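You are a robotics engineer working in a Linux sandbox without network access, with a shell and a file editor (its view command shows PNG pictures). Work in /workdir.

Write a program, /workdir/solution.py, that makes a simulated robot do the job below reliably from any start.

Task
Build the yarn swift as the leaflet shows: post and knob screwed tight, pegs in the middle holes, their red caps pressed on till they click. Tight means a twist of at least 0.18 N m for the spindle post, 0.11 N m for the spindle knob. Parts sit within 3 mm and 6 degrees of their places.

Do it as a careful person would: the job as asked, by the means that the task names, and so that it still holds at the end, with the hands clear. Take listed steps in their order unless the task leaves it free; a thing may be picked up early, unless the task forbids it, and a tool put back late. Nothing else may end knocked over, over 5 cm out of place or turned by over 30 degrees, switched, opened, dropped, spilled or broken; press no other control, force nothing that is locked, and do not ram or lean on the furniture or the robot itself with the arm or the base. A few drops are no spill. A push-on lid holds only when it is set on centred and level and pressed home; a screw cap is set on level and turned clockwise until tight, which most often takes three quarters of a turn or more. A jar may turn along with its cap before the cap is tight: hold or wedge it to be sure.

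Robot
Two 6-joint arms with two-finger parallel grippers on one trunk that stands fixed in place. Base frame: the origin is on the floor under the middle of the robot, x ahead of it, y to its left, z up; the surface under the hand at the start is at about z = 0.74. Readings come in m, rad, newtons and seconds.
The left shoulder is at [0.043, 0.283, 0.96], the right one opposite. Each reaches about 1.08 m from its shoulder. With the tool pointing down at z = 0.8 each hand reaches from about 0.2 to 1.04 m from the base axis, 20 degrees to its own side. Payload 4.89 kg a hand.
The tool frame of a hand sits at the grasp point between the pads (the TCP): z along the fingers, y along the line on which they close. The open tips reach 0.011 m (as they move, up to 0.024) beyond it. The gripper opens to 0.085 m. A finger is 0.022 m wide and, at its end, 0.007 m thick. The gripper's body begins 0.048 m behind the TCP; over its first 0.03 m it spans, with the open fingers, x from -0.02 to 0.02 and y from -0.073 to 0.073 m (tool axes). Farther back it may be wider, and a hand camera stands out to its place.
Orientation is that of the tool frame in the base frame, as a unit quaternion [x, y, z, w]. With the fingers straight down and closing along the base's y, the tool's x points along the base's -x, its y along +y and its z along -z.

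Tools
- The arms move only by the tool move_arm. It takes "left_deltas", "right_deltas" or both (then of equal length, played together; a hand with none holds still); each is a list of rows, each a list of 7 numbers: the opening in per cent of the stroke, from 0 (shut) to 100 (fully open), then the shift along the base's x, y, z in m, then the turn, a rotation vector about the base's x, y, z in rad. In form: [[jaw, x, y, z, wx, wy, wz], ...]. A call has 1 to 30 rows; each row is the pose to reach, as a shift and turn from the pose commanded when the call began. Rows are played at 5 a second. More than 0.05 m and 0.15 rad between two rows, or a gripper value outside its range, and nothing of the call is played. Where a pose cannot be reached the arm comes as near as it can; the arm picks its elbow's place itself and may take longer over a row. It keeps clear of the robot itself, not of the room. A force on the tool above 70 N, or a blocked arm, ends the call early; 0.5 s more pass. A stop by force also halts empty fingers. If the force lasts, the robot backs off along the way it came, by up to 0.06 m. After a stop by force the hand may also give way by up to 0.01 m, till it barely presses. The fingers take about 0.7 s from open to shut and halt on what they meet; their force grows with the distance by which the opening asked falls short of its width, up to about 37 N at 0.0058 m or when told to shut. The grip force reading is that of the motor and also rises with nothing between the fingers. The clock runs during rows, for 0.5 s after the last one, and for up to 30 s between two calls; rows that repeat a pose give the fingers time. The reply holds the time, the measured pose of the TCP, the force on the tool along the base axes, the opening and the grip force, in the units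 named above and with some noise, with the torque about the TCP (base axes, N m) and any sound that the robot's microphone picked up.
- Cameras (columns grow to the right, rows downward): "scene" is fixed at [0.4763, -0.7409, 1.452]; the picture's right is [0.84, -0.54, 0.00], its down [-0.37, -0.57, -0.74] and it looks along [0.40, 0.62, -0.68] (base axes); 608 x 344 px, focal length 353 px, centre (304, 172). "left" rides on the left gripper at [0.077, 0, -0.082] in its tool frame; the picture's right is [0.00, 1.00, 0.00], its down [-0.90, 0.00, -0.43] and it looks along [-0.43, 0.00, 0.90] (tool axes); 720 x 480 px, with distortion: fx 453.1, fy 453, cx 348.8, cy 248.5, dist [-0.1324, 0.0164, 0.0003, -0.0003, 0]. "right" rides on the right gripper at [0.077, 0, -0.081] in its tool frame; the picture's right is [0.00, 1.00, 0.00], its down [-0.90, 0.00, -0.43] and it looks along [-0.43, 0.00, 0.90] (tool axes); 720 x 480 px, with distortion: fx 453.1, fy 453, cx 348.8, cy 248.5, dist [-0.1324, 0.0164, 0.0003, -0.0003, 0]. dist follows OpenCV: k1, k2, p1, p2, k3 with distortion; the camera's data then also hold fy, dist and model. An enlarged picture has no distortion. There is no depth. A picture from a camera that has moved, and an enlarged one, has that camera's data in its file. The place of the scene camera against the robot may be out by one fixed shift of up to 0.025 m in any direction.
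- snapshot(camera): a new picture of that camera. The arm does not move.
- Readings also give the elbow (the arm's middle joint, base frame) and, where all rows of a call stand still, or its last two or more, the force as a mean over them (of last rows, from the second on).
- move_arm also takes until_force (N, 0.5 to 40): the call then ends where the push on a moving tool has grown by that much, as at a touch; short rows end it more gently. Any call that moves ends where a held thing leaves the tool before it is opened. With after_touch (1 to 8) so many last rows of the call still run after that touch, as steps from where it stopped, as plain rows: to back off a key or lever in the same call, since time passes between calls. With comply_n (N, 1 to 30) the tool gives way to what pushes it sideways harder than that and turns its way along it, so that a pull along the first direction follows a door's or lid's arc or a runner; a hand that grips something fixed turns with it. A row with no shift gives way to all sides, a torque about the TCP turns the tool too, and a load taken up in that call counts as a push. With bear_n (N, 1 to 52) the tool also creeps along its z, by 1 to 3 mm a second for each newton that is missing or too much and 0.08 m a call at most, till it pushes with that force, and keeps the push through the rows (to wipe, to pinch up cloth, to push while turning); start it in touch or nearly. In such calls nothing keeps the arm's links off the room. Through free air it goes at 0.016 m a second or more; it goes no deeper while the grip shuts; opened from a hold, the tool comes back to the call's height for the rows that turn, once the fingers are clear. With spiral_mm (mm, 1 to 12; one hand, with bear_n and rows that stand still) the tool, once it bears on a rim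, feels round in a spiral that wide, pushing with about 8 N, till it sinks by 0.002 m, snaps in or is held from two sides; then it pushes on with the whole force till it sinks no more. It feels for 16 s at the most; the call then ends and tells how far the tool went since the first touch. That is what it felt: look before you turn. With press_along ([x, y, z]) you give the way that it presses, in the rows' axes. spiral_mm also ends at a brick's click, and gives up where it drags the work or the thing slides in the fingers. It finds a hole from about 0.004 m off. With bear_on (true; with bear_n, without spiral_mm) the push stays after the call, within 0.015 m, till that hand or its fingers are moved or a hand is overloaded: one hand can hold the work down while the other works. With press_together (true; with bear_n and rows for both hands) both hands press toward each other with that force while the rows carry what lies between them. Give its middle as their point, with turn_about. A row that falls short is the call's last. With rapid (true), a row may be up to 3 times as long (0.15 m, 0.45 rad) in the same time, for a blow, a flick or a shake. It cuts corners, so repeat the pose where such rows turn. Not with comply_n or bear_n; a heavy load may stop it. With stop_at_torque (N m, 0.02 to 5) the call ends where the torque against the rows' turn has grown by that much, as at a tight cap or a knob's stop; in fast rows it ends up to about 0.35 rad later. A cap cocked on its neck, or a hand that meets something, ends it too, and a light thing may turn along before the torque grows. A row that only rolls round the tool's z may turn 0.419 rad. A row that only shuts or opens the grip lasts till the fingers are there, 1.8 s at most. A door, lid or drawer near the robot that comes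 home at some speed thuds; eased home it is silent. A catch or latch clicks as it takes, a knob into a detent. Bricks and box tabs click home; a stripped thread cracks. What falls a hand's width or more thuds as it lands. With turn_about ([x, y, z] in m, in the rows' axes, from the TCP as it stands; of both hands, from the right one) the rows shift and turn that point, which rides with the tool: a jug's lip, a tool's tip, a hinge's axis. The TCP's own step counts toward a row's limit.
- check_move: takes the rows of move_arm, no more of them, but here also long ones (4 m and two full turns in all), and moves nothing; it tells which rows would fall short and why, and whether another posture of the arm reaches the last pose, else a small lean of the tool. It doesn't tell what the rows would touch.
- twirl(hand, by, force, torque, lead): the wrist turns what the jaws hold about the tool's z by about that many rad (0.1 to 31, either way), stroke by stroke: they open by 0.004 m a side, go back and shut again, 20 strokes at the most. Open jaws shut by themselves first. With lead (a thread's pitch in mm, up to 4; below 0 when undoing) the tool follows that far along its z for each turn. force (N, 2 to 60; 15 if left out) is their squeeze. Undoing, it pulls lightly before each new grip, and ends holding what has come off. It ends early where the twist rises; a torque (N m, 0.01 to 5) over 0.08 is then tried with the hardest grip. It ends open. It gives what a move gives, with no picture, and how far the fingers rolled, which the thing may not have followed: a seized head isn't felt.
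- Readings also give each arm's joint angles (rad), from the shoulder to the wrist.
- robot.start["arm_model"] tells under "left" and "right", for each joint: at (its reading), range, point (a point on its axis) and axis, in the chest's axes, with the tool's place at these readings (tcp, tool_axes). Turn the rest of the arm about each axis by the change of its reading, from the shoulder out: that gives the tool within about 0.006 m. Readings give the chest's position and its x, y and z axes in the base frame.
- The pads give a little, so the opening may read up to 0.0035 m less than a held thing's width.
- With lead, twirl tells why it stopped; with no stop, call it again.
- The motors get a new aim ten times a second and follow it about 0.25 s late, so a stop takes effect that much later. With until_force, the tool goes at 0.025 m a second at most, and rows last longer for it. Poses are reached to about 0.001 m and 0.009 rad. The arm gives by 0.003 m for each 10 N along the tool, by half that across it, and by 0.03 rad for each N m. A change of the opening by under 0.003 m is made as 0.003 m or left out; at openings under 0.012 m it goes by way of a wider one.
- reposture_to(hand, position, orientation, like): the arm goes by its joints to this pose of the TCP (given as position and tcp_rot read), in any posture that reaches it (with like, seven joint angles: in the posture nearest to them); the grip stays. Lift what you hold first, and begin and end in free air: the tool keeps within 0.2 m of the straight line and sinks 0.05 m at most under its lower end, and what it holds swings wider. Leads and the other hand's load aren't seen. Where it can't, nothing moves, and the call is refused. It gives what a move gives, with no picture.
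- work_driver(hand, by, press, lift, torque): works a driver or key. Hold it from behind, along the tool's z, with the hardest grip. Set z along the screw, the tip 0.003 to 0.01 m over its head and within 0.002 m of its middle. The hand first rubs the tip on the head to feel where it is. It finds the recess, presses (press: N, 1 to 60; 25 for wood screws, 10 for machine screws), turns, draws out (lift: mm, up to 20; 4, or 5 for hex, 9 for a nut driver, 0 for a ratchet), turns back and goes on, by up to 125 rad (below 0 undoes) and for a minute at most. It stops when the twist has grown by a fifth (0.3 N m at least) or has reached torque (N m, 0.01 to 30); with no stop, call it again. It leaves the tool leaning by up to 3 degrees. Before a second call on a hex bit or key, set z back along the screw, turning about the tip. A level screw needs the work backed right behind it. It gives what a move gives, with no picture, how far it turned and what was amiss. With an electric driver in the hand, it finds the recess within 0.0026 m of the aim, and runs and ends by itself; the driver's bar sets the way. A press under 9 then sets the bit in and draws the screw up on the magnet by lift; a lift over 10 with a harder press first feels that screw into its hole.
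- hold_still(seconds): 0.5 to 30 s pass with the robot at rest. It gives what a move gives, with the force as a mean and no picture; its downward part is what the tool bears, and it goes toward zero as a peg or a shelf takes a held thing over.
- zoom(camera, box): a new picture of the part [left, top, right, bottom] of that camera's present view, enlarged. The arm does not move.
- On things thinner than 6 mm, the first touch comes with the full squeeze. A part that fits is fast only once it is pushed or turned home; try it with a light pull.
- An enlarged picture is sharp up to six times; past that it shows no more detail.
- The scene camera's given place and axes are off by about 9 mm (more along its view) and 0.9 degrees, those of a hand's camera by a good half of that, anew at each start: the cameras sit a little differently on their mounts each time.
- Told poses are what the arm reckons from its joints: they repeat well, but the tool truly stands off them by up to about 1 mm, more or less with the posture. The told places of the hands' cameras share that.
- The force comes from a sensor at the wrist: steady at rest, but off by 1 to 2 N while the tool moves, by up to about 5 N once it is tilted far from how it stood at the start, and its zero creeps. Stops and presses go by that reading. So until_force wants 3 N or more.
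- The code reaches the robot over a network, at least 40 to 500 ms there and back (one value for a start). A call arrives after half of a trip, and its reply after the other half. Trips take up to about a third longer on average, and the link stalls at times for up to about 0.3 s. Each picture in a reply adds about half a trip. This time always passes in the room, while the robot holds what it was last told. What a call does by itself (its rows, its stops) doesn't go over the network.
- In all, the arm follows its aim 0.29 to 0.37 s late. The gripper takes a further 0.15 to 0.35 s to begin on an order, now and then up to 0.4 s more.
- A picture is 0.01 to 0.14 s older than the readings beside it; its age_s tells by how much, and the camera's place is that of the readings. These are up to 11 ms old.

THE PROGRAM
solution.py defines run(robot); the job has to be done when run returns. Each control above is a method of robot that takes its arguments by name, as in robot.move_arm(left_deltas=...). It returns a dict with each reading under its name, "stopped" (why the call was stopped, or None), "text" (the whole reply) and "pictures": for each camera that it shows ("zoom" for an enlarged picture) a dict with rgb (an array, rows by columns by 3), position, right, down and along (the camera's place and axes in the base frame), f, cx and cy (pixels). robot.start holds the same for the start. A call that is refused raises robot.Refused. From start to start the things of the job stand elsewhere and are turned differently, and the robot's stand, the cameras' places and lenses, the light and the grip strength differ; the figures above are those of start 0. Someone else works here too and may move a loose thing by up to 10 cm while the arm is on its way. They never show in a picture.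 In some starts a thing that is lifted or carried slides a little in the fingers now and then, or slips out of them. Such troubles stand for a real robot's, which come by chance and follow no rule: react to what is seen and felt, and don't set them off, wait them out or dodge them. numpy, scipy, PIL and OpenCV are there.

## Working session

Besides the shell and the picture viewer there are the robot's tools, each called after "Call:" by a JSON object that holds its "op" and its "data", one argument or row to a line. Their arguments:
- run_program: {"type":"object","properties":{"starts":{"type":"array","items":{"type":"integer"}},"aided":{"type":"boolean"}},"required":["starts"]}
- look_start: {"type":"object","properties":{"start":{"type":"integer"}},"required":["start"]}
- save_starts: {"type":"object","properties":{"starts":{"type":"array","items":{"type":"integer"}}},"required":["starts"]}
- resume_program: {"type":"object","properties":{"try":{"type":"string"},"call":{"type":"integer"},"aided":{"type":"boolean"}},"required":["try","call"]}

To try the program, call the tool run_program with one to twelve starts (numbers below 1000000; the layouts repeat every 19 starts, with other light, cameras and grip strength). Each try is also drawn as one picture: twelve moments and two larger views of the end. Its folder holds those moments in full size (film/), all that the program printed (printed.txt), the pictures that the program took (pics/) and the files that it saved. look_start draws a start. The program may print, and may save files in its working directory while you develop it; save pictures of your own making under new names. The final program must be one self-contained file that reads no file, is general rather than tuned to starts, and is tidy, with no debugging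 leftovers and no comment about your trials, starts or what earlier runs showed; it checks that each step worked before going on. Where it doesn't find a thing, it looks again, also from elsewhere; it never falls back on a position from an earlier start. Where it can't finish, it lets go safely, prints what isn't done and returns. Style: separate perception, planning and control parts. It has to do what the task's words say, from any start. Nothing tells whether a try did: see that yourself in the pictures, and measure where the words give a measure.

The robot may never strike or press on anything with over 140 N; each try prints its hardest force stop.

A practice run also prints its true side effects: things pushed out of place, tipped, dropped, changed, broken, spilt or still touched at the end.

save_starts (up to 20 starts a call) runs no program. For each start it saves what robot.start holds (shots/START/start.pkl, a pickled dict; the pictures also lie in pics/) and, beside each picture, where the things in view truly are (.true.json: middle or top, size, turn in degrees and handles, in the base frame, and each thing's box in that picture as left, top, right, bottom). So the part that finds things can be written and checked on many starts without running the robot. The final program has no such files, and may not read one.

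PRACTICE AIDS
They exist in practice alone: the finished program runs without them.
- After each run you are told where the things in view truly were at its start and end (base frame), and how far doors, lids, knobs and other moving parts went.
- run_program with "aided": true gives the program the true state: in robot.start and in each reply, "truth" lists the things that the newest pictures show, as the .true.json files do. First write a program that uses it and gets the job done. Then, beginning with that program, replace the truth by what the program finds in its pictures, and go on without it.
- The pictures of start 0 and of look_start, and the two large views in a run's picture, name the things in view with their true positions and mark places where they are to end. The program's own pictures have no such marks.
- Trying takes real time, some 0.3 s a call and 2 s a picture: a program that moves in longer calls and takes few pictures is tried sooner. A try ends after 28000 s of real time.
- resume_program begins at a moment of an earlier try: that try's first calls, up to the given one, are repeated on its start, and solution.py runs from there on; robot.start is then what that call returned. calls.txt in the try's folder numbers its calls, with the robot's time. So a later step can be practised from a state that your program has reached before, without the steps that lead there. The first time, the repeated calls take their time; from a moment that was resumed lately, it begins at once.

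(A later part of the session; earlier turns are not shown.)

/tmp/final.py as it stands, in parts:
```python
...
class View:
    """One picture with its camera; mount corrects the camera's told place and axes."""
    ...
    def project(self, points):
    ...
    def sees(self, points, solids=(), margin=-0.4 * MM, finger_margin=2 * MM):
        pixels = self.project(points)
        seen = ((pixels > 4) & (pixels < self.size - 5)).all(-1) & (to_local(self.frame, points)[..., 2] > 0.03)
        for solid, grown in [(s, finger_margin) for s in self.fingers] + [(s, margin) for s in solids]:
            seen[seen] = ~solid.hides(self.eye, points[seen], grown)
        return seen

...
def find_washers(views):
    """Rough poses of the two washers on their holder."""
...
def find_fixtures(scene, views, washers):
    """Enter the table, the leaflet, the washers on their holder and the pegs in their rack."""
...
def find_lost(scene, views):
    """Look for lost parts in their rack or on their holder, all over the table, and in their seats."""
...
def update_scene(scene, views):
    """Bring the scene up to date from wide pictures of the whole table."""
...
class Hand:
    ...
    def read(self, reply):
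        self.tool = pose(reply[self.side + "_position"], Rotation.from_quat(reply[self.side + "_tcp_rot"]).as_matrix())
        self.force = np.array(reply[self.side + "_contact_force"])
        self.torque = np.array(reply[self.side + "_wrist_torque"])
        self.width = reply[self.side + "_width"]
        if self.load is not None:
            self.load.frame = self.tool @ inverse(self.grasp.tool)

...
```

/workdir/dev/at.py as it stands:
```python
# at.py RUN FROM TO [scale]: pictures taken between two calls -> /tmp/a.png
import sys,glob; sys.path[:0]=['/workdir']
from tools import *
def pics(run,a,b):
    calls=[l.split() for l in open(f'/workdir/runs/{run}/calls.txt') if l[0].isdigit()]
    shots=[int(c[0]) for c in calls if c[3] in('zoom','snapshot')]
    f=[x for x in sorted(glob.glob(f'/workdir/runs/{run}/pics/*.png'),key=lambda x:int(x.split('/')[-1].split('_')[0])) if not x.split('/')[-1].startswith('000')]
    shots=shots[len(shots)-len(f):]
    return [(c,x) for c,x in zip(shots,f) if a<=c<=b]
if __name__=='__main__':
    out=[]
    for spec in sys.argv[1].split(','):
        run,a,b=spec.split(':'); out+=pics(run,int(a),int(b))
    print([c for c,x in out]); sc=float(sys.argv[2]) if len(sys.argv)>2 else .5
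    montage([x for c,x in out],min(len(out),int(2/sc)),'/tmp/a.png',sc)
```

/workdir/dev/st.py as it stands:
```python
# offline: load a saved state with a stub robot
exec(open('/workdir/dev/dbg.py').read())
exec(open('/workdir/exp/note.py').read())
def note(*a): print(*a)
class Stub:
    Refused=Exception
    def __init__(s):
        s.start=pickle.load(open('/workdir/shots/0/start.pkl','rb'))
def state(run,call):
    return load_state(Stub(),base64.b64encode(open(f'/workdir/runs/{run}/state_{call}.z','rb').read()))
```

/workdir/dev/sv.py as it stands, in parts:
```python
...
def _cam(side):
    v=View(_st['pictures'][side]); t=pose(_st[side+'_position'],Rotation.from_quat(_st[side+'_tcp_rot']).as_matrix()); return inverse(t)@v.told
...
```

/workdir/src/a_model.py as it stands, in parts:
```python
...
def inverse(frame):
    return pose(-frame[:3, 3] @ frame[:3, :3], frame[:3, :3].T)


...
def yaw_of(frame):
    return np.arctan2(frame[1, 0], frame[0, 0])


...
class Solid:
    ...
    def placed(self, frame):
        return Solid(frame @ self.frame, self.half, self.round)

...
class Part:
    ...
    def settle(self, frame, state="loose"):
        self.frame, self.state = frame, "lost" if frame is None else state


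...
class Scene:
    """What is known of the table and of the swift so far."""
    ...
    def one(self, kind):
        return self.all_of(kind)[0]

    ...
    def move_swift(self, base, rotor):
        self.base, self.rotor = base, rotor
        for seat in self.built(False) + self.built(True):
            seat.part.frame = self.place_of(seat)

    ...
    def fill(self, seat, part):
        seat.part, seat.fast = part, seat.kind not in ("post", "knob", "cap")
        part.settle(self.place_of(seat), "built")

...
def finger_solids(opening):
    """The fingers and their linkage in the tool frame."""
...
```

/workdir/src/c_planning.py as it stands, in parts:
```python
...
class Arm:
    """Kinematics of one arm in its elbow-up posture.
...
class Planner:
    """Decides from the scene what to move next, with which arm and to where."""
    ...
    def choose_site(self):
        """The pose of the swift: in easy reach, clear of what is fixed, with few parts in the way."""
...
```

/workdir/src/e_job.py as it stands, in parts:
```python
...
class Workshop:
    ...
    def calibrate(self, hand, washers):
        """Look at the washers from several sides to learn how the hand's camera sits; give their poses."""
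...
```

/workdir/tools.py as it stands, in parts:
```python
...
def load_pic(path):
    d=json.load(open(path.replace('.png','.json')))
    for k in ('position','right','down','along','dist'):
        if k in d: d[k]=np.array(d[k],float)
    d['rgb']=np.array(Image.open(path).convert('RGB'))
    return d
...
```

```bash
cd /workdir && cat > dev/clean.py <<'EOF'
# offline: rebuild mounts and the first scene of a run that has no state files
exec(open('/workdir/dev/sv.py').read())
def raw_views(run,a,b,mounts,width=.085,side=None):
    out=[]
    for c,f in pics(run,a,b):
        name=f.split('/')[-1]; s='left' if 'left' in name else 'right' if 'right' in name else side
        p=load_pic(f); v=View(p,mounts[s])
        if p.get('dist') is not None:
            tool=v.told@inverse(_cam(s)); v.fingers=[x.placed(tool) for x in finger_solids(width)]
        v.call,v.side=c,s; out.append(v)
    return out
def first_scene(run):
    cache=f'/tmp/first_{run}.pkl'
    if os.path.exists(cache): return pickle.load(open(cache,'rb'))
    global note
    keep=note; note=lambda *a:None
    ps=pics(run,0,80); zs=[c for c,f in ps if 'zoom' in f]; mounts={'left':np.zeros(6),'right':np.zeros(6)}
    every=raw_views(run,0,zs[0]-1,mounts); washers=find_washers(every); s=Scene()
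    for side,cs in (('right',zs[:8]),('left',zs[8:16])):
        mounts[side],washers,sup=calibrate(raw_views(run,cs[0],cs[-1],mounts,side=side),washers,mounts[side]); print(side,sup)
    every=raw_views(run,0,zs[0]-1,mounts); find_fixtures(s,every,washers); find_lost(s,every)
    s.site=Planner(s,[Arm('left'),Arm('right')]).choose_site(); s.move_swift(s.site,s.site)
    note=keep; pickle.dump((s,mounts),open(cache,'wb')); return s,mounts
EOF
cat > /tmp/t1.py <<'EOF'
exec(open('/workdir/dev/clean.py').read())
s,m=first_scene('056_start33')
for p in s.parts: print(p.kind,p.state,p.frame[:3,3],yaw_of(p.frame))
print(s.site[:3,3],yaw_of(s.site))
EOF
time python3 /tmp/t1.py; python3 dev/at.py 056_start33:142:158 0.5
```

```text
right 0.8498338870431894
left 0.772093023255814
lower base loose [ 0.87 -0.05  0.74] 1.3453241513963181
upper base loose [ 0.73 -0.1   0.74] 1.6545253925429213
post loose [0.7  0.06 0.75] 1.0578195386592806
washer loose [0.8  0.26 0.75] 0.0
spacer loose [0.78 0.14 0.74] 4.591706967072991e-05
lower arm loose [0.88 0.44 0.74] 0.16013422854253515
upper arm loose [ 0.81 -0.45  0.74] 0.1960113611527532
washer loose [0.86 0.26 0.75] 0.0
knob loose [0.98 0.22 0.74] -9.338273532774028e-06
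peg loose [ 0.75 -0.34  0.76] 0.000938876604023607
peg loose [ 0.8  -0.34  0.76] 0.000938876604023607
peg loose [ 0.85 -0.34  0.76] 0.000938876604023607
peg loose [ 0.9  -0.34  0.76] 0.000938876604023607
cap loose [ 1.04 -0.22  0.74] 1.614485564127491e-05
cap loose [ 0.81 -0.26  0.74] 2.0390624559576694e-05
cap loose [ 0.73 -0.27  0.74] 7.374147167761109e-06
cap loose [ 0.64 -0.2   0.74] 2.2671860392916856e-05
rack fixed [ 0.83 -0.34  0.74] 0.000938876604023607
holder fixed [0.83 0.26 0.74] 0.0
[ 0.73 -0.1   0.74] 1.0471975511965976
[142, 144, 146, 148, 152, 154, 156, 158]
real	0m17.976s
user	0m19.511s
sys	0m0.304s
```

View /tmp/a.png

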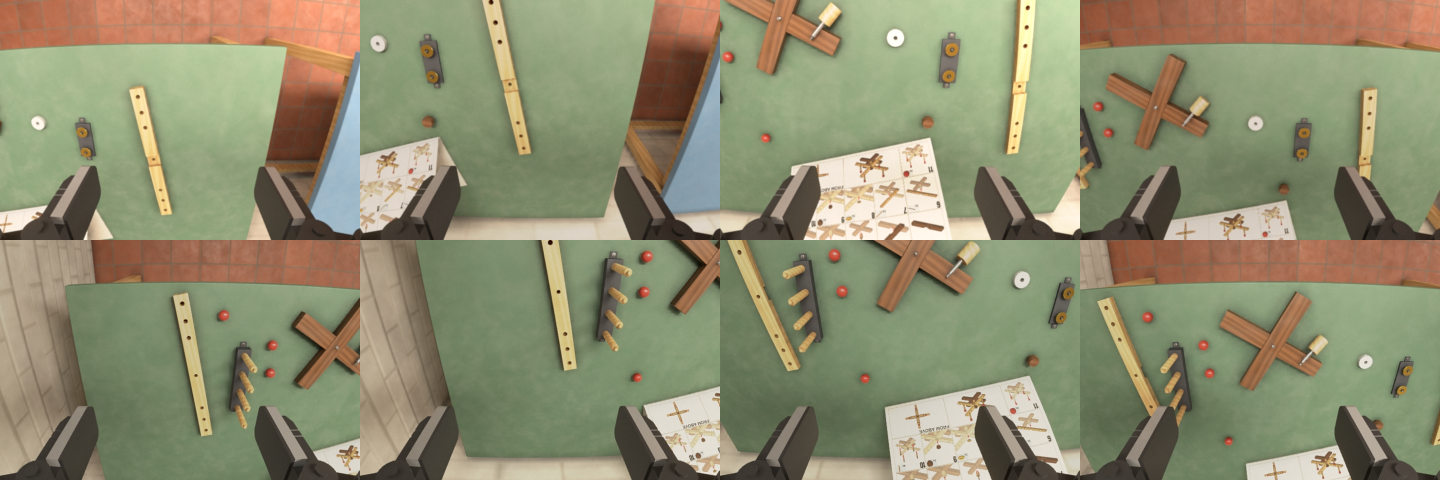

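```bash
cd /workdir && cat > /tmp/t1.py <<'EOF'
exec(open('/workdir/dev/clean.py').read())
run='056_start33'
s,m=first_scene(run)
for seat in s.seats[:2]: s.fill(seat,s.one(seat.kind))
s.one('post').settle(None)
vs=raw_views(run,142,158,m)
update_scene(s,vs)
print(s.base[:3,3],yaw_of(s.base))
ims=[]
P=np.array([.76,.0,.76])
for v in vs:
    if v.sees(P[None])[0]:
        x,y=v.project(P).astype(int); im=cv2.copyMakeBorder(v.rgb,90,90,90,90,0)[y:y+180,x:x+180]; ims.append(cv2.resize(im,None,fx=2.5,fy=2.5,interpolation=cv2.INTER_CUBIC))
cv2.imwrite('/tmp/a.png',np.hstack(ims)[...,::-1])
EOF
time python3 /tmp/t1.py
```

```text
swift False [ 0.11 -0.69  0.  ] -0.0009162503220316864 0.6944971537001897 1054
  check upper base [0.04 0.69 0.  ] 0.6451016635859519 541
  check washer [-0.13 -0.42  0.  ] 0.8241379310344827 290
  check spacer [-0.12  0.05  0.  ] 0.8370165745856354 362
  check lower arm [-0.53 -0.1   0.  ] 0.5845697329376854 1011
  check upper arm [-0.16  0.16  0.  ] 0.7808056872037915 844
  check washer [-0.5  -0.38  0.  ] 0.8530465949820788 279
  check knob [-0.05  0.26  0.  ] 0.9329268292682927 164
  check peg [ 0.19 -0.15  0.  ] 0.8015665796344648 383
  check peg [ 0.2  -0.21  0.  ] 0.7827225130890052 382
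  check peg [ 0.02 -0.29  0.  ] 0.8413173652694611 334
  check peg [-0.19 -0.36  0.  ] 0.7734138972809668 331
  check cap [ 0.15 -0.09  0.  ] 0.9453125 128
  check cap [0.02 0.01 0.  ] 0.9375 192
  check cap [-0.04 -0.1   0.  ] 0.9433962264150944 159
  check cap [-0.41 -0.01  0.  ] 0.11578947368421053 95
 small cap 0.7108383178710938
 found? cap [ 0.66 -0.39  0.74] [0. 0. 1.] 1.0 63
 small post 0.7467046976089478
  other pose post 0.17463617463617465 481 0.4716981132075472 265 [0.71 0.02 0.75] [-1.  0.  0.]
 found? post [0.71 0.02 0.75] [-1.  0.  0.] 0.4716981132075472 265
 small post 0.3766418993473053
  other pose post 0.21560574948665298 487 0.4696969696969697 264 [0.71 0.02 0.75] [-1.  0.  0.]
 found? post [0.71 0.02 0.75] [-1.  0.  0.] 0.4696969696969697 264
 small post 0.6497864127159119
  other pose post 0.19791666666666666 480 0.4659090909090909 264 [0.71 0.02 0.75] [-1.  0.  0.]
 found? post [0.71 0.02 0.75] [-1.  0.  0.] 0.4659090909090909 264
 small post 0.3824174702167511
  other pose post 0.2345679012345679 486 0.3473282442748092 262 [0.72 0.01 0.75] [-1.  0.  0.]
 found? post [0.72 0.01 0.75] [-1.  0.  0.] 0.3473282442748092 262
  there? post 0.06879194630872483 596 1 30
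[ 0.73 -0.1   0.74] 1.0462813008745662
real	0m27.151s
user	0m26.974s
sys	0m0.520s
```

View /tmp/a.png

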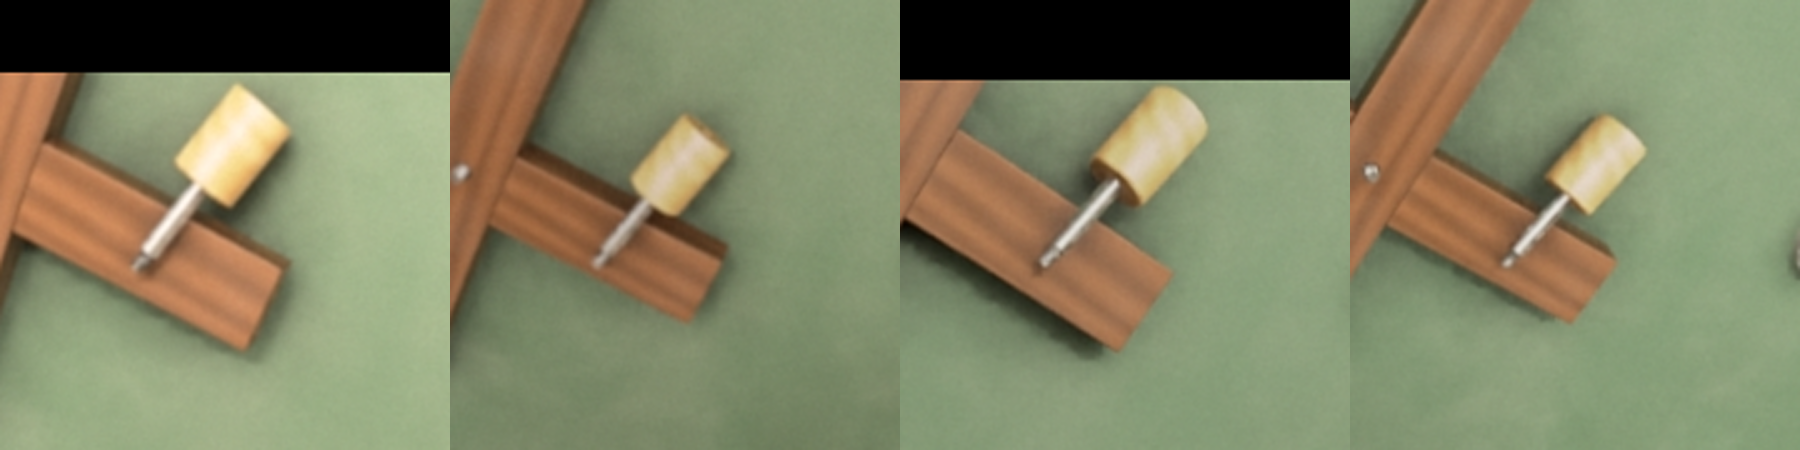

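```bash
cd /workdir && for s in 31 32 34 35 36 37 38 39 40 41 42; do echo "== $s $(tail -1 runs/056_start$s/calls.txt)"; cat runs/056_start$s/printed.txt; done
```

```text
== 31 689 1433.0 s move_arm
The swift is built.
== 32 704 1549.6 s move_arm
Looking again: the lower base is not where it was
The swift is built.
== 34 824 1655.0 s move_arm
Looking again: the knob has to be gripped anew
Looking again: the knob has to be gripped anew
The swift is built.
== 35 690 1370.5 s move_arm
The swift is built.
== 36 700 1337.5 s move_arm
The swift is built.
== 37 683 1332.8 s move_arm
The swift is built.
== 38 727 1505.0 s move_arm
The swift is built.
== 39 726 1571.7 s move_arm
Looking again: the cap could not be gripped
The swift is built.
== 40 660 1435.7 s move_arm
The swift is built.
== 41 944 2130.7 s move_arm
Looking again: the lower base left the right hand
Looking again: the upper arm is not seen in its seat
Looking again: the cap is not seen in its seat
Looking again: the cap lies another way
Looking again: the cap could not be gripped
Looking again: the cap lies another way
Looking again: the cap lies another way
Looking again: the cap lies another way
Looking again: the cap lies another way
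The swift is built.
== 42 683 1426.7 s move_arm
The swift is built.
```

View /workdir/runs/056_start41/film.png

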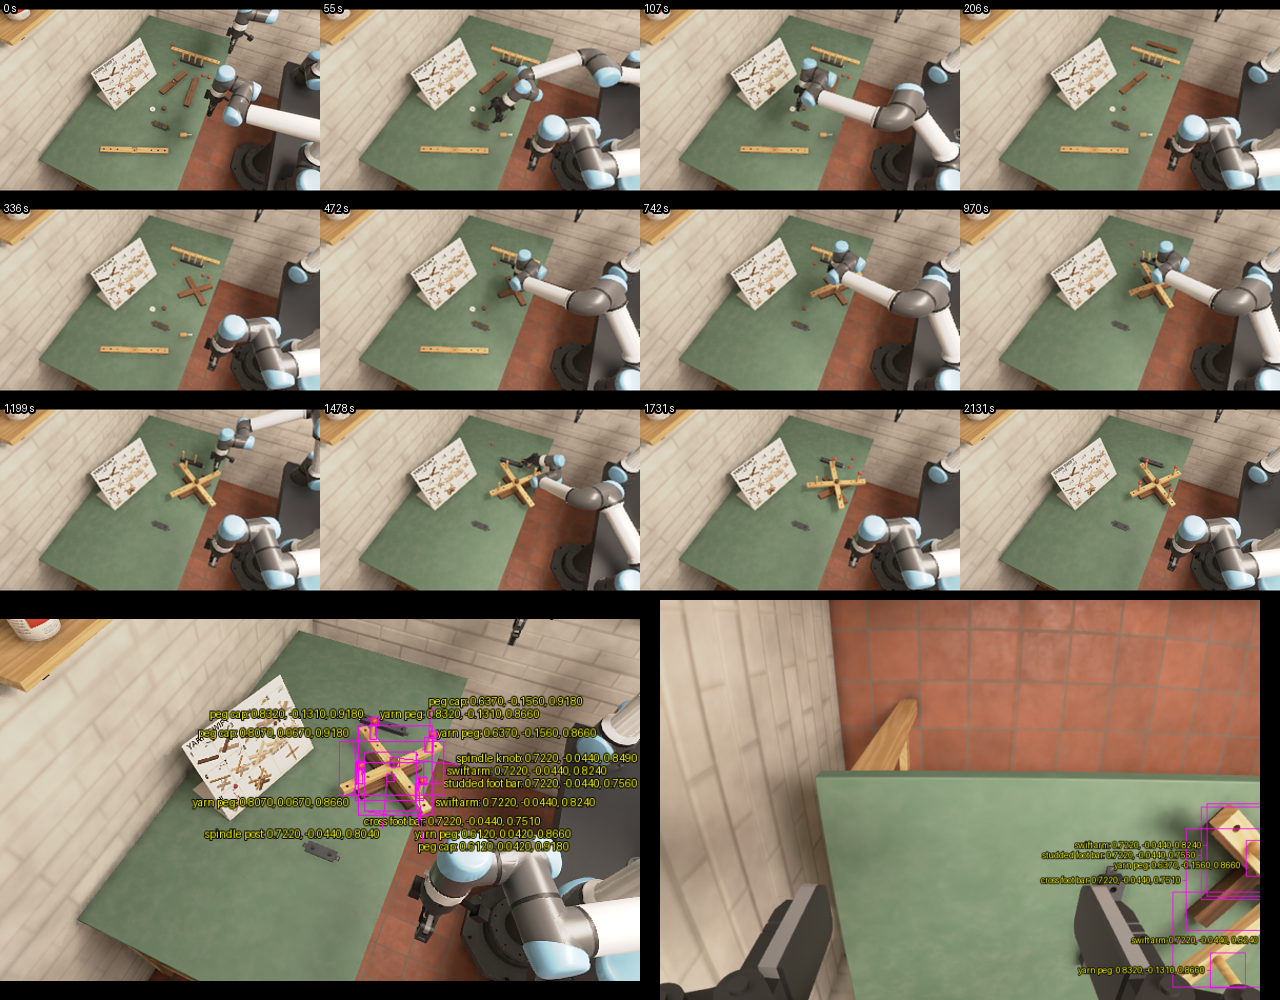

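```bash
cd /workdir && awk '$1>=520 && $1<=900 {printf "%s:%s:%s ", $1,int($2),substr($4,1,1)}' runs/056_start41/calls.txt; echo; python3 - <<'EOF'
import sys; sys.path[:0]=['/workdir','/workdir/dev']
from at import *
ps=[(c,f) for c,f in pics('056_start41',560,860) if 'zoom' in f]
print([c for c,f in ps])
import cv2,numpy as np
ims=[]
for c,f in ps:
    im=cv2.resize(cv2.imread(f),(240,160)); cv2.putText(im,str(c),(2,14),0,.5,(255,255,255),1); ims.append(im)
while len(ims)%8: ims.append(ims[0]*0)
cv2.imwrite('/tmp/a.png',np.vstack([np.hstack(ims[i:i+8]) for i in range(0,len(ims),8)]))
EOF
```

```text
520:1187:s 521:1188:z 522:1190:m 523:1192:m 524:1193:m 525:1193:z 526:1195:m 527:1197:m 528:1197:z 529:1199:m 530:1201:m 531:1201:z 532:1202:z 533:1204:m 534:1206:m 535:1207:z 536:1207:z 537:1213:m 538:1213:z 539:1214:z 540:1216:m 541:1219:m 542:1221:m 543:1223:m 544:1223:z 545:1224:z 546:1229:m 547:1234:m 548:1234:z 549:1234:z 550:1235:s 551:1236:z 552:1238:m 553:1240:m 554:1240:z 555:1241:m 556:1243:m 557:1244:z 558:1245:m 559:1248:m 560:1248:z 561:1248:z 562:1250:m 563:1253:m 564:1253:z 565:1253:z 566:1259:m 567:1261:m 568:1261:z 569:1261:z 570:1263:m 571:1266:m 572:1268:m 573:1270:m 574:1271:z 575:1271:z 576:1276:m 577:1279:m 578:1279:z 579:1280:z 580:1280:s 581:1281:z 582:1283:m 583:1284:m 584:1286:m 585:1286:z 586:1288:m 587:1290:m 588:1290:z 589:1292:m 590:1294:m 591:1294:z 592:1295:z 593:1297:m 594:1299:m 595:1299:z 596:1300:z 597:1316:m 598:1316:z 599:1318:m 600:1321:m 601:1324:m 602:1326:m 603:1326:z 604:1330:m 605:1330:z 606:1331:s 607:1332:z 608:1334:m 609:1335:m 610:1338:m 611:1338:z 612:1340:m 613:1342:m 614:1342:z 615:1352:m 616:1352:z 617:1354:m 618:1357:m 619:1360:m 620:1362:m 621:1362:z 622:1366:m 623:1366:z 624:1367:s 625:1368:z 626:1370:m 627:1371:m 628:1374:m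 629:1374:z 630:1376:m 631:1378:m 632:1378:z 633:1383:m 634:1388:m 635:1391:m 636:1392:m 637:1393:s 638:1395:m 639:1396:s 640:1400:m 641:1400:s 642:1403:m 643:1403:s 644:1407:m 645:1409:m 646:1411:m 647:1412:s 648:1414:m 649:1415:s 650:1419:m 651:1419:s 652:1422:m 653:1422:s 654:1439:m 655:1444:m 656:1446:m 657:1446:z 658:1447:z 659:1448:m 660:1452:m 661:1454:m 662:1456:m 663:1456:z 664:1457:z 665:1462:m 666:1467:m 667:1470:m 668:1471:z 669:1471:z 670:1473:m 671:1478:m 672:1480:m 673:1482:m 674:1487:m 675:1491:m 676:1494:m 677:1495:z 678:1495:z 679:1497:m 680:1500:m 681:1502:m 682:1504:m 683:1504:z 684:1505:z 685:1511:m 686:1515:m 687:1515:z 688:1516:z 689:1516:s 690:1517:z 691:1519:m 692:1521:m 693:1522:m 694:1523:m 695:1524:z 696:1525:m 697:1527:m 698:1528:z 699:1529:m 700:1532:m 701:1532:z 702:1532:z 703:1535:m 704:1537:m 705:1538:z 706:1538:z 707:1555:m 708:1556:m 709:1557:z 710:1571:m 711:1571:z 712:1574:m 713:1577:m 714:1580:m 715:1582:m 716:1582:z 717:1587:m 718:1591:m 719:1591:z 720:1592:s 721:1593:z 722:1595:m 723:1597:m 724:1599:m 725:1599:z 726:1601:m 727:1604:m 728:1604:z 729:1611:m 730:1611:z 731:1614:m 732:1617:m 733:1619:m 734:1621:m 735:1622:z 736:1627:m 737:1628:m 738:1629:z 739:1629:s 740:1630:z 741:1632:m 742:1633:m 743:1636:m 744:1636:z 745:1638:m 746:1640:m 747:1640:z 748:1653:m 749:1658:m 750:1661:m 751:1661:z 752:1661:s 753:1663:m 754:1666:m 755:1671:m 756:1674:m 757:1679:m 758:1681:m 759:1681:s 760:1692:m 761:1694:m 762:1698:m 763:1698:z 764:1700:m 765:1703:m 766:1706:m 767:1708:m 768:1708:z 769:1713:m 770:1715:m 771:1716:z 772:1717:m 773:1722:m 774:1724:m 775:1726:m 776:1730:m 777:1735:m 778:1738:m 779:1738:z 780:1739:s 781:1740:m 782:1744:m 783:1749:m 784:1752:m 785:1757:m 786:1757:s 787:1767:m 788:1769:m 789:1772:m 790:1773:z 791:1774:m 792:1778:m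 793:1780:m 794:1782:m 795:1782:z 796:1788:m 797:1790:m 798:1790:z 799:1791:s 800:1792:z 801:1794:m 802:1796:m 803:1798:m 804:1798:z 805:1800:m 806:1802:m 807:1803:z 808:1810:m 809:1811:m 810:1811:z 811:1814:m 812:1817:m 813:1819:m 814:1821:m 815:1826:m 816:1830:m 817:1832:m 818:1834:m 819:1834:s 820:1837:m 821:1837:s 822:1841:m 823:1842:s 824:1844:m 825:1845:s 826:1849:m 827:1851:m 828:1853:m 829:1853:s 830:1856:m 831:1856:s 832:1860:m 833:1860:s 834:1863:m 835:1863:s 836:1879:m 837:1879:z 838:1887:m 839:1889:m 840:1889:z 841:1897:m 842:1899:m 843:1899:z 844:1906:m 845:1906:z 846:1915:m 847:1915:z 848:1918:m 849:1921:m 850:1924:m 851:1926:m 852:1926:z 853:1931:m 854:1935:m 855:1936:z 856:1937:m 857:1942:m 858:1943:m 859:1945:m 860:1951:m 861:1952:z 862:1953:m 863:1956:m 864:1959:m 865:1961:m 866:1961:z 867:1967:m 868:1970:m 869:1971:z 870:1971:s 871:1972:z 872:1974:m 873:1976:m 874:1978:m 875:1978:z 876:1980:m 877:1982:m 878:1983:z 879:1988:m 880:1990:m 881:1995:m 882:1995:z 883:1997:m 884:1998:m 885:2002:m 886:2003:z 887:2004:m 888:2006:m 889:2009:m 890:2010:m 891:2012:m 892:2013:m 893:2014:m 894:2016:m 895:2017:m 896:2018:m 897:2020:m 898:2023:m 899:2025:m 900:2027:m 
[560, 561, 564, 565, 568, 569, 574, 575, 578, 579, 581, 585, 588, 591, 592, 595, 596, 598, 603, 605, 607, 611, 614, 616, 621, 623, 625, 629, 632, 657, 658, 663, 664, 668, 669, 677, 678, 683, 684, 687, 688, 690, 695, 698, 701, 702, 705, 706, 709, 711, 716, 719, 721, 725, 728, 730, 735, 738, 740, 744, 747, 751, 763, 768, 771, 779, 790, 795, 798, 800, 804, 807, 810, 837, 840, 843, 845, 847, 852, 855]
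```

View /tmp/a.png

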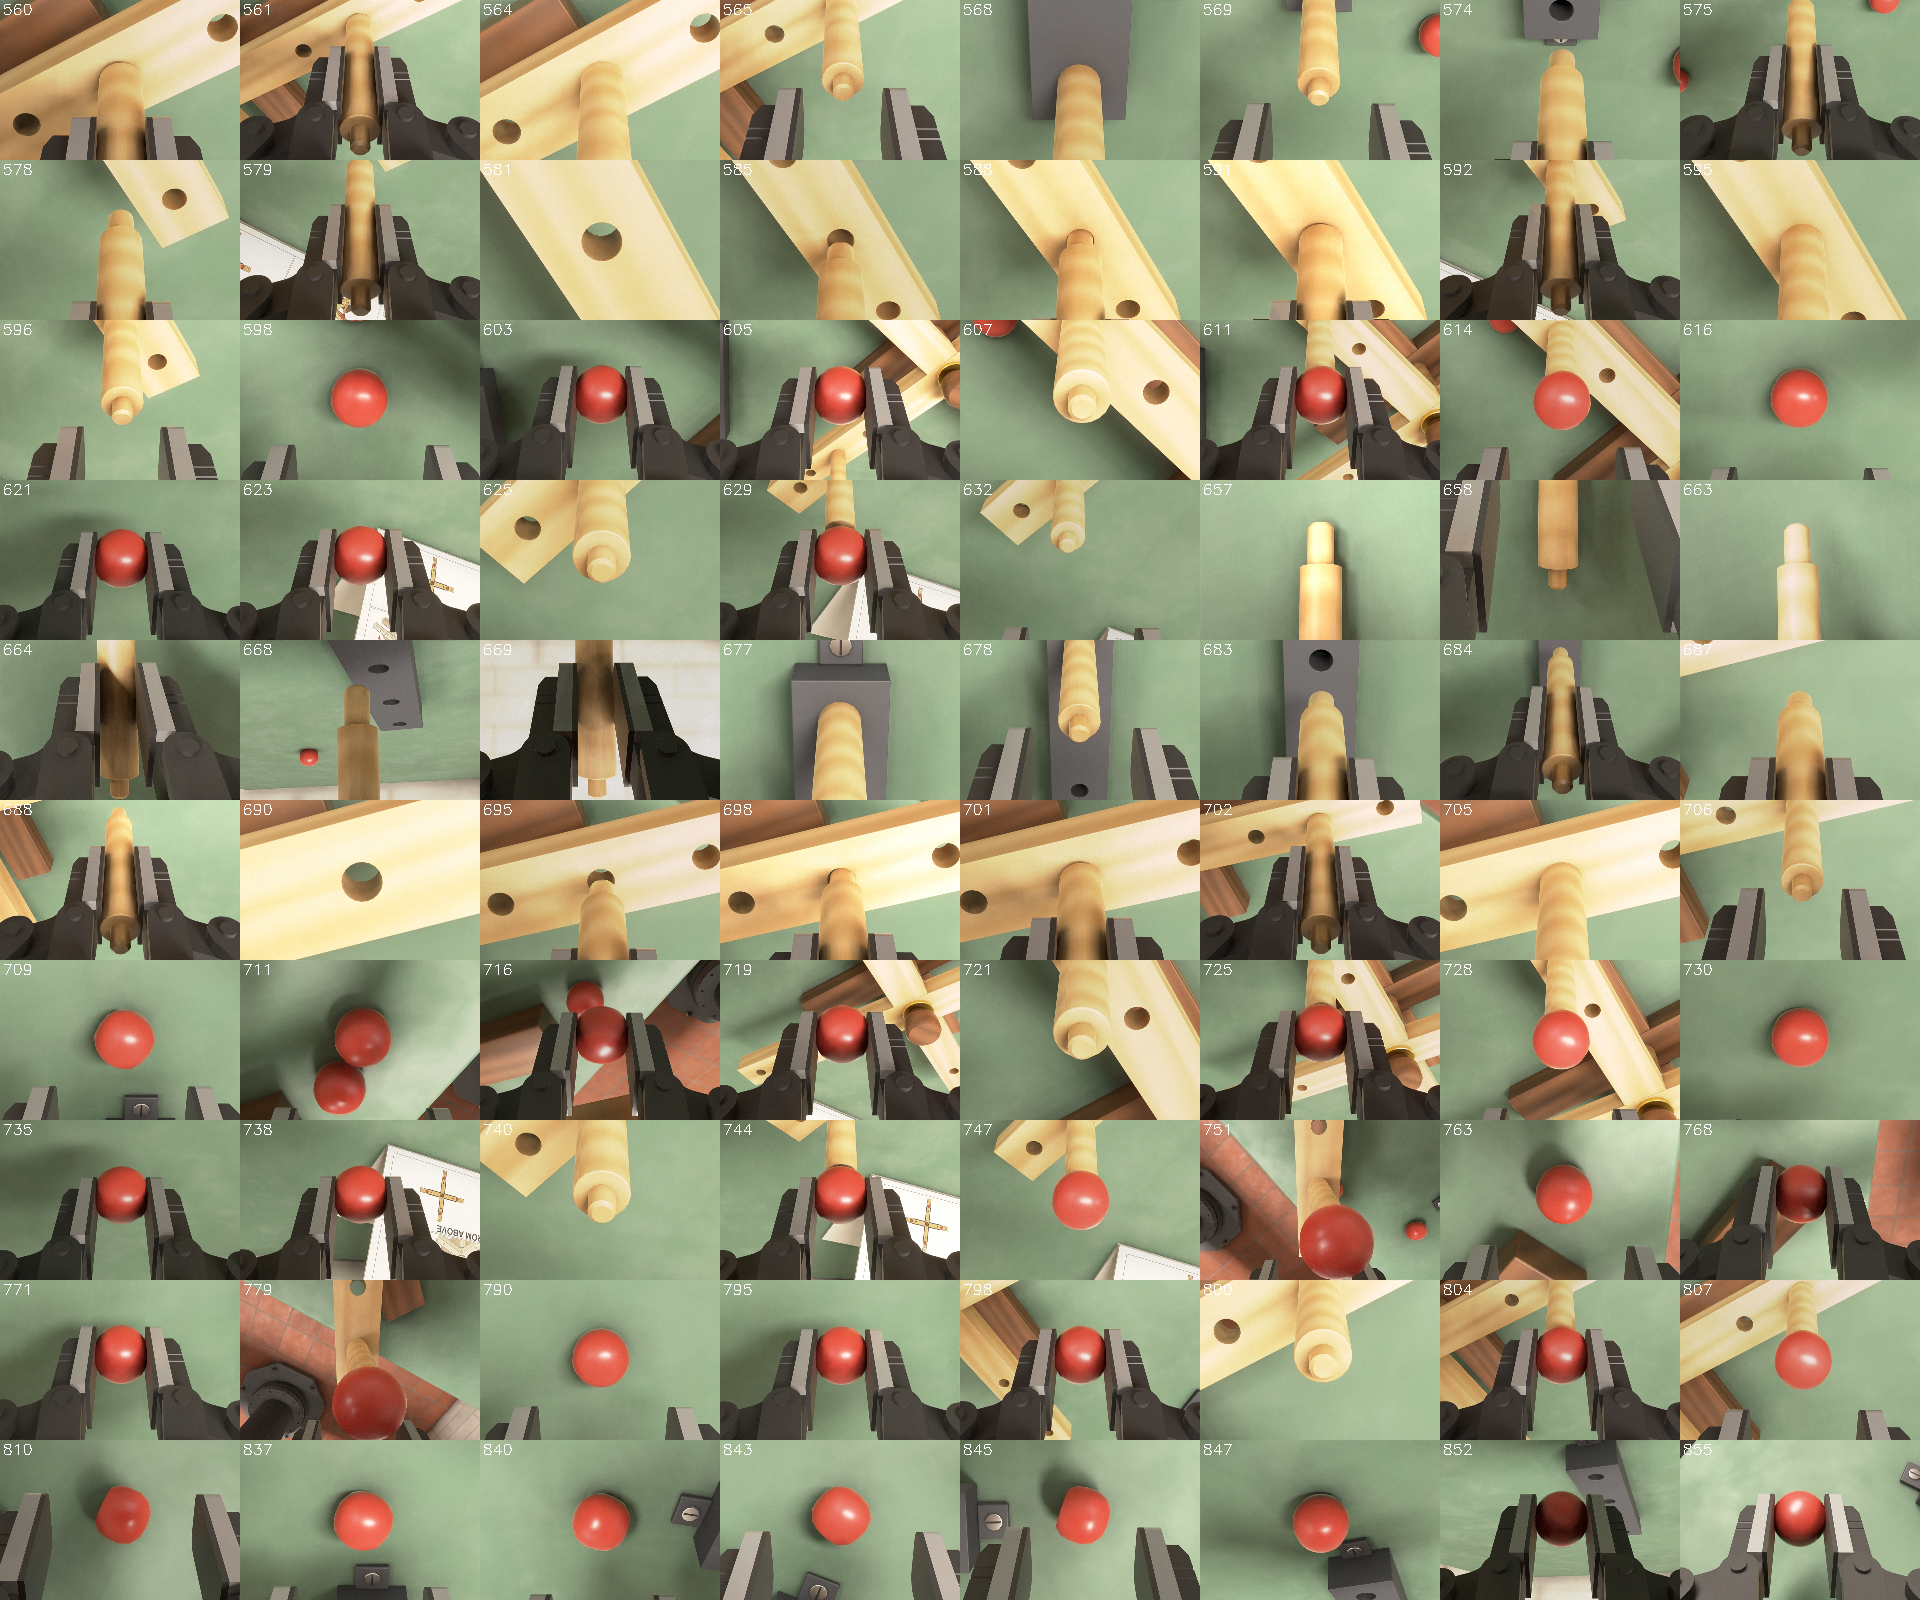

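```bash
cd /workdir && cat > dev/zm.py <<'EOF'
# zm.py RUN FROM TO [cols]: zoom pictures with call numbers -> /tmp/a.png
import sys; sys.path[:0]=['/workdir','/workdir/dev']
from at import *
import cv2,numpy as np
run,a,b=sys.argv[1],int(sys.argv[2]),int(sys.argv[3]); n=int(sys.argv[4]) if len(sys.argv)>4 else 8
ps=[(c,f) for c,f in pics(run,a,b) if 'zoom' in f]; ims=[]; w=1920//n
for c,f in ps:
    im=cv2.resize(cv2.imread(f),(w,w*2//3)); cv2.putText(im,str(c),(2,14),0,.5,(255,255,255),1); ims.append(im)
while len(ims)%n: ims.append(ims[0]*0)
cv2.imwrite('/tmp/a.png',np.vstack([np.hstack(ims[i:i+n]) for i in range(0,len(ims),n)]))
EOF
python3 dev/zm.py 056_start34 330 520 6; grep -n -B28 "gripped anew" runs/055_start26/log.txt | cut -c1-200 | head -80
```

```text
216-368 swift True [ 0.25 -0.72  0.  ] -0.017 0.898 303
217-369 seat upper arm [0.3  0.47 0.  ] 0.792 77
218-372  lowered [ 0.36 -0.38 -0.19] [ 0.8 -0.1  0.4] [-0.02  0.13  0.  ]
219-376 inspect upper arm [0.4  1.12 0.  ] 0.957 232
220-376 STATE 876
221-376 PICK washer seat left 0.0 1.272 [0.86 0.31 0.75] [0.03 0.97 1.08 0.   0.   0.03]
222-379 inspect washer [0.57 0.07 0.  ] 1.0 94
223-381  down None [ 0.23 -0.37  0.18]
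224-382  closed 27.9 [-1.1 -0.2  0.9]
225-384 in hand washer [-0.02 -0.27 -0.    0.    0.    0.  ] 0.956 68
226-387 in hand washer [-0.31 -0.19  0.    0.   -0.    0.  ] 0.941 68
227-388 swift False [ 0.31 -1.75  0.  ] -0.007 0.839 186
228-388 swift True [0.05 1.09 0.  ] -0.003 0.66 385
229-389 seat washer [-0.64  0.47  0.  ] 0.9 50
230-392  lowered [0.19 0.27 4.88] [-0.6 -0.6  1.1] [ 0.1  -0.08  0.02]
231-395 inspect washer [ 0.09 -0.49  0.  ] 0.944 89
232-395 STATE 921
233-395 PICK knob seat left 0.0 0.438 [0.63 0.14 0.74] [-0.24  0.64  1.75  0.    0.    0.02]
234-397 inspect knob [0.44 0.23 0.  ] 1.0 94
235-399  down None [0.06 0.17 0.02]
236-400  closed 29.2 [-1.2 -0.3  0.2]
237-402 in hand knob [-0.46 -0.49  0.    0.    0.    0.  ] 1.0 51
238-404 in hand knob [ 1.75  0.22 -0.   -0.    0.   -0.  ] 0.5 52
239-404    slid? [  -2.14    0.28    2.9     0.   -145.88    0.03] 1.0 53
240-404    SLID
241-405 swift False [-0.28 -0.74  0.  ] 0.001 0.608 293
242-405 swift True [0.17 0.29 0.  ] -0.001 0.697 419
243-406 seat knob [0.45 0.41 0.  ] 0.956 45
244:406 TROUBLE the knob has to be gripped anew
```

View /tmp/a.png

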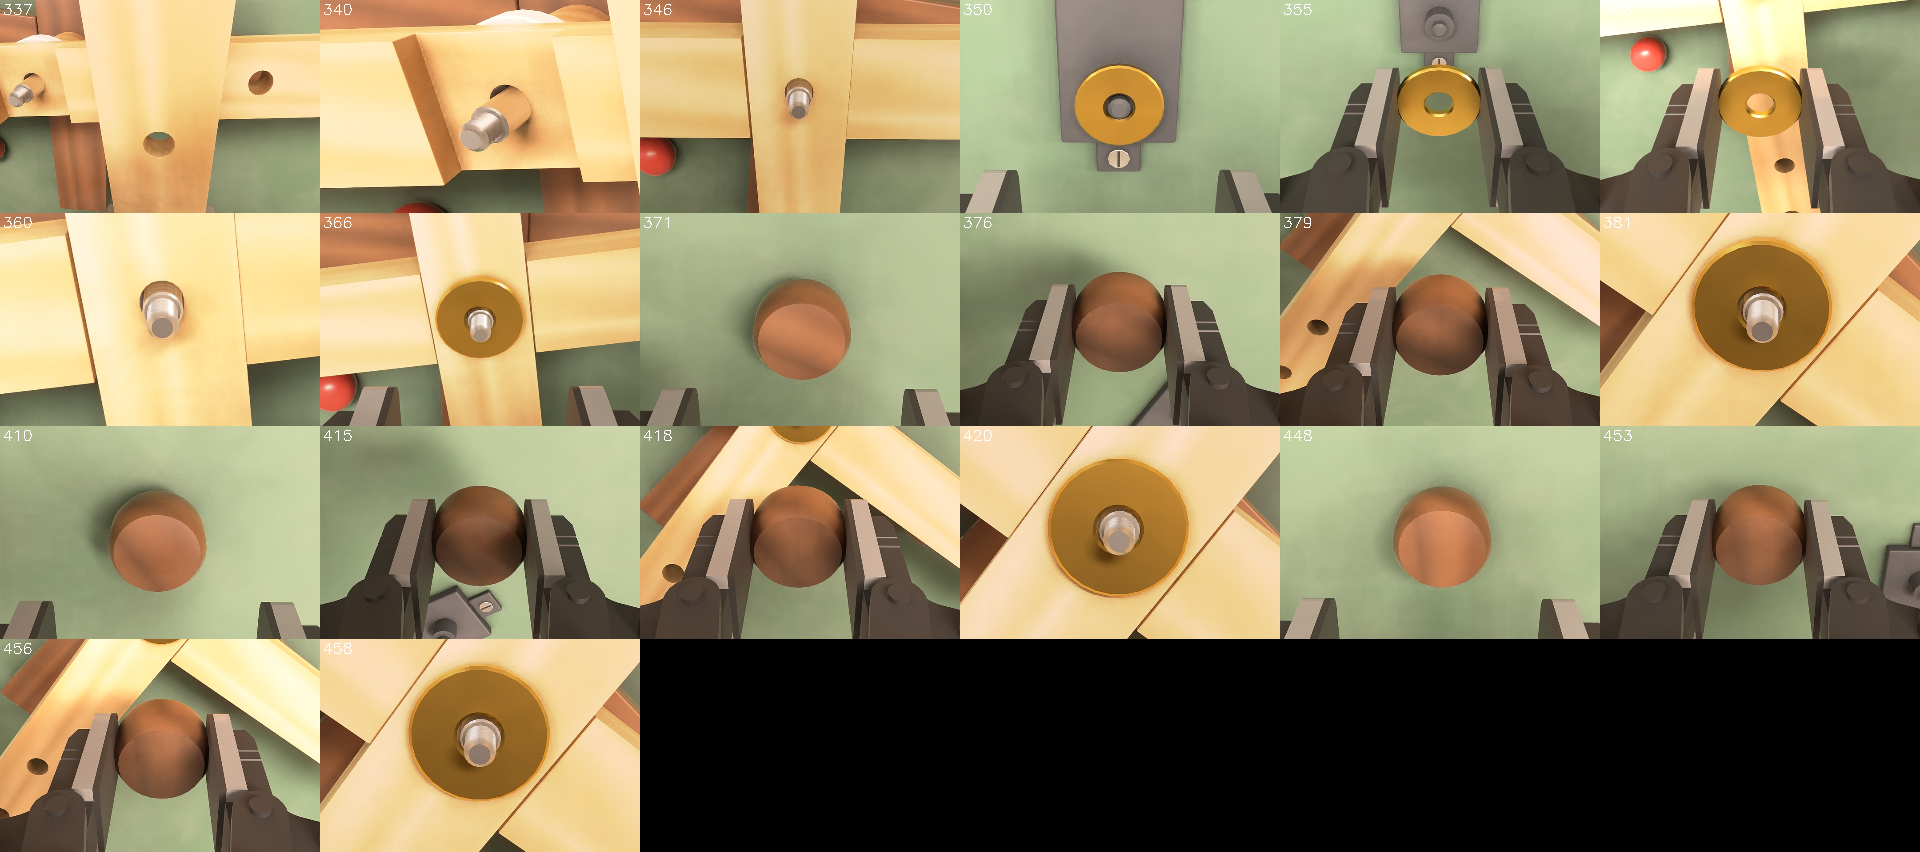

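```bash
cd /workdir && cat > /tmp/t2.py <<'EOF'
exec(open('/workdir/dev/clean.py').read())
run='056_start34'
s,m=first_scene(run)
print(s.one('knob').frame[:3,3])
def tool_of(v,side):
    # zoom pictures share the camera's place; the axes differ
    return None
for c in (371,376,379,410,415,418,448,453,456):
    f=dict(pics(run,c,c))[c]; import json; j=json.load(open(f[:-3]+'json')); print(c,{k:np.round(v,4).tolist() for k,v in j.items() if k in('position','along','right','f','cx','cy')})
EOF
python3 /tmp/t2.py; sed -n 368,382p runs/056_start34/calls.txt
```

```text
right 0.8598006644518272
left 0.8239202657807309
[0.81 0.03 0.74]
371 {'position': [0.6529, 0.0816, 0.9075], 'right': [-0.4965, 0.868, 0.0023], 'along': [0.375, 0.2168, -0.9013], 'f': 1290.5, 'cx': 381.4, 'cy': 239.6}
376 {'position': [0.6546, 0.0823, 0.9076], 'right': [-0.4963, 0.8682, -0.0005], 'along': [0.3702, 0.2111, -0.9047], 'f': 906.3, 'cx': 373.6, 'cy': 59.4}
379 {'position': [0.6756, -0.1393, 0.9727], 'right': [-0.2233, 0.9747, -0.0012], 'along': [0.5008, 0.1137, -0.8581], 'f': 913.1, 'cx': 375.7, 'cy': 64.7}
410 {'position': [0.6832, 0.0548, 0.9081], 'right': [-0.865, 0.5018, 0.0001], 'along': [0.2143, 0.3695, -0.9042], 'f': 1290.5, 'cx': 372.5, 'cy': 239.6}
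415 {'position': [0.6845, 0.0545, 0.9083], 'right': [-0.8647, 0.5023, -0.0001], 'along': [0.2145, 0.3692, -0.9043], 'f': 907.1, 'cx': 373.5, 'cy': 62.6}
418 {'position': [0.6982, -0.1348, 0.9919], 'right': [-0.2226, 0.9749, -0.0002], 'along': [0.2943, 0.067, -0.9534], 'f': 924.3, 'cx': 371.6, 'cy': 60.7}
448 {'position': [0.6429, 0.1229, 0.9074], 'right': [0.0038, 1.0, 0.0018], 'along': [0.4311, -0.0, -0.9024], 'f': 1285.6, 'cx': 376.9, 'cy': 233.7}
453 {'position': [0.6434, 0.123, 0.9076], 'right': [0.004, 1.0, 0.0018], 'along': [0.4312, -0.0, -0.9023], 'f': 907.1, 'cx': 373.5, 'cy': 63.6}
456 {'position': [0.6851, -0.1365, 0.98], 'right': [-0.2209, 0.9753, 0.0022], 'along': [0.4209, 0.0973, -0.9019], 'f': 904.7, 'cx': 378.9, 'cy': 66.0}
368 799.0 s move_arm
369 804.6 s move_arm
370 807.1 s move_arm
371 807.2 s zoom
372 808.5 s move_arm
373 811.6 s move_arm
374 813.9 s move_arm
375 815.8 s move_arm
376 815.9 s zoom
377 820.9 s move_arm
378 821.8 s move_arm
379 821.9 s zoom
380 822.2 s snapshot
381 822.8 s zoom
382 827.7 s move_arm
```

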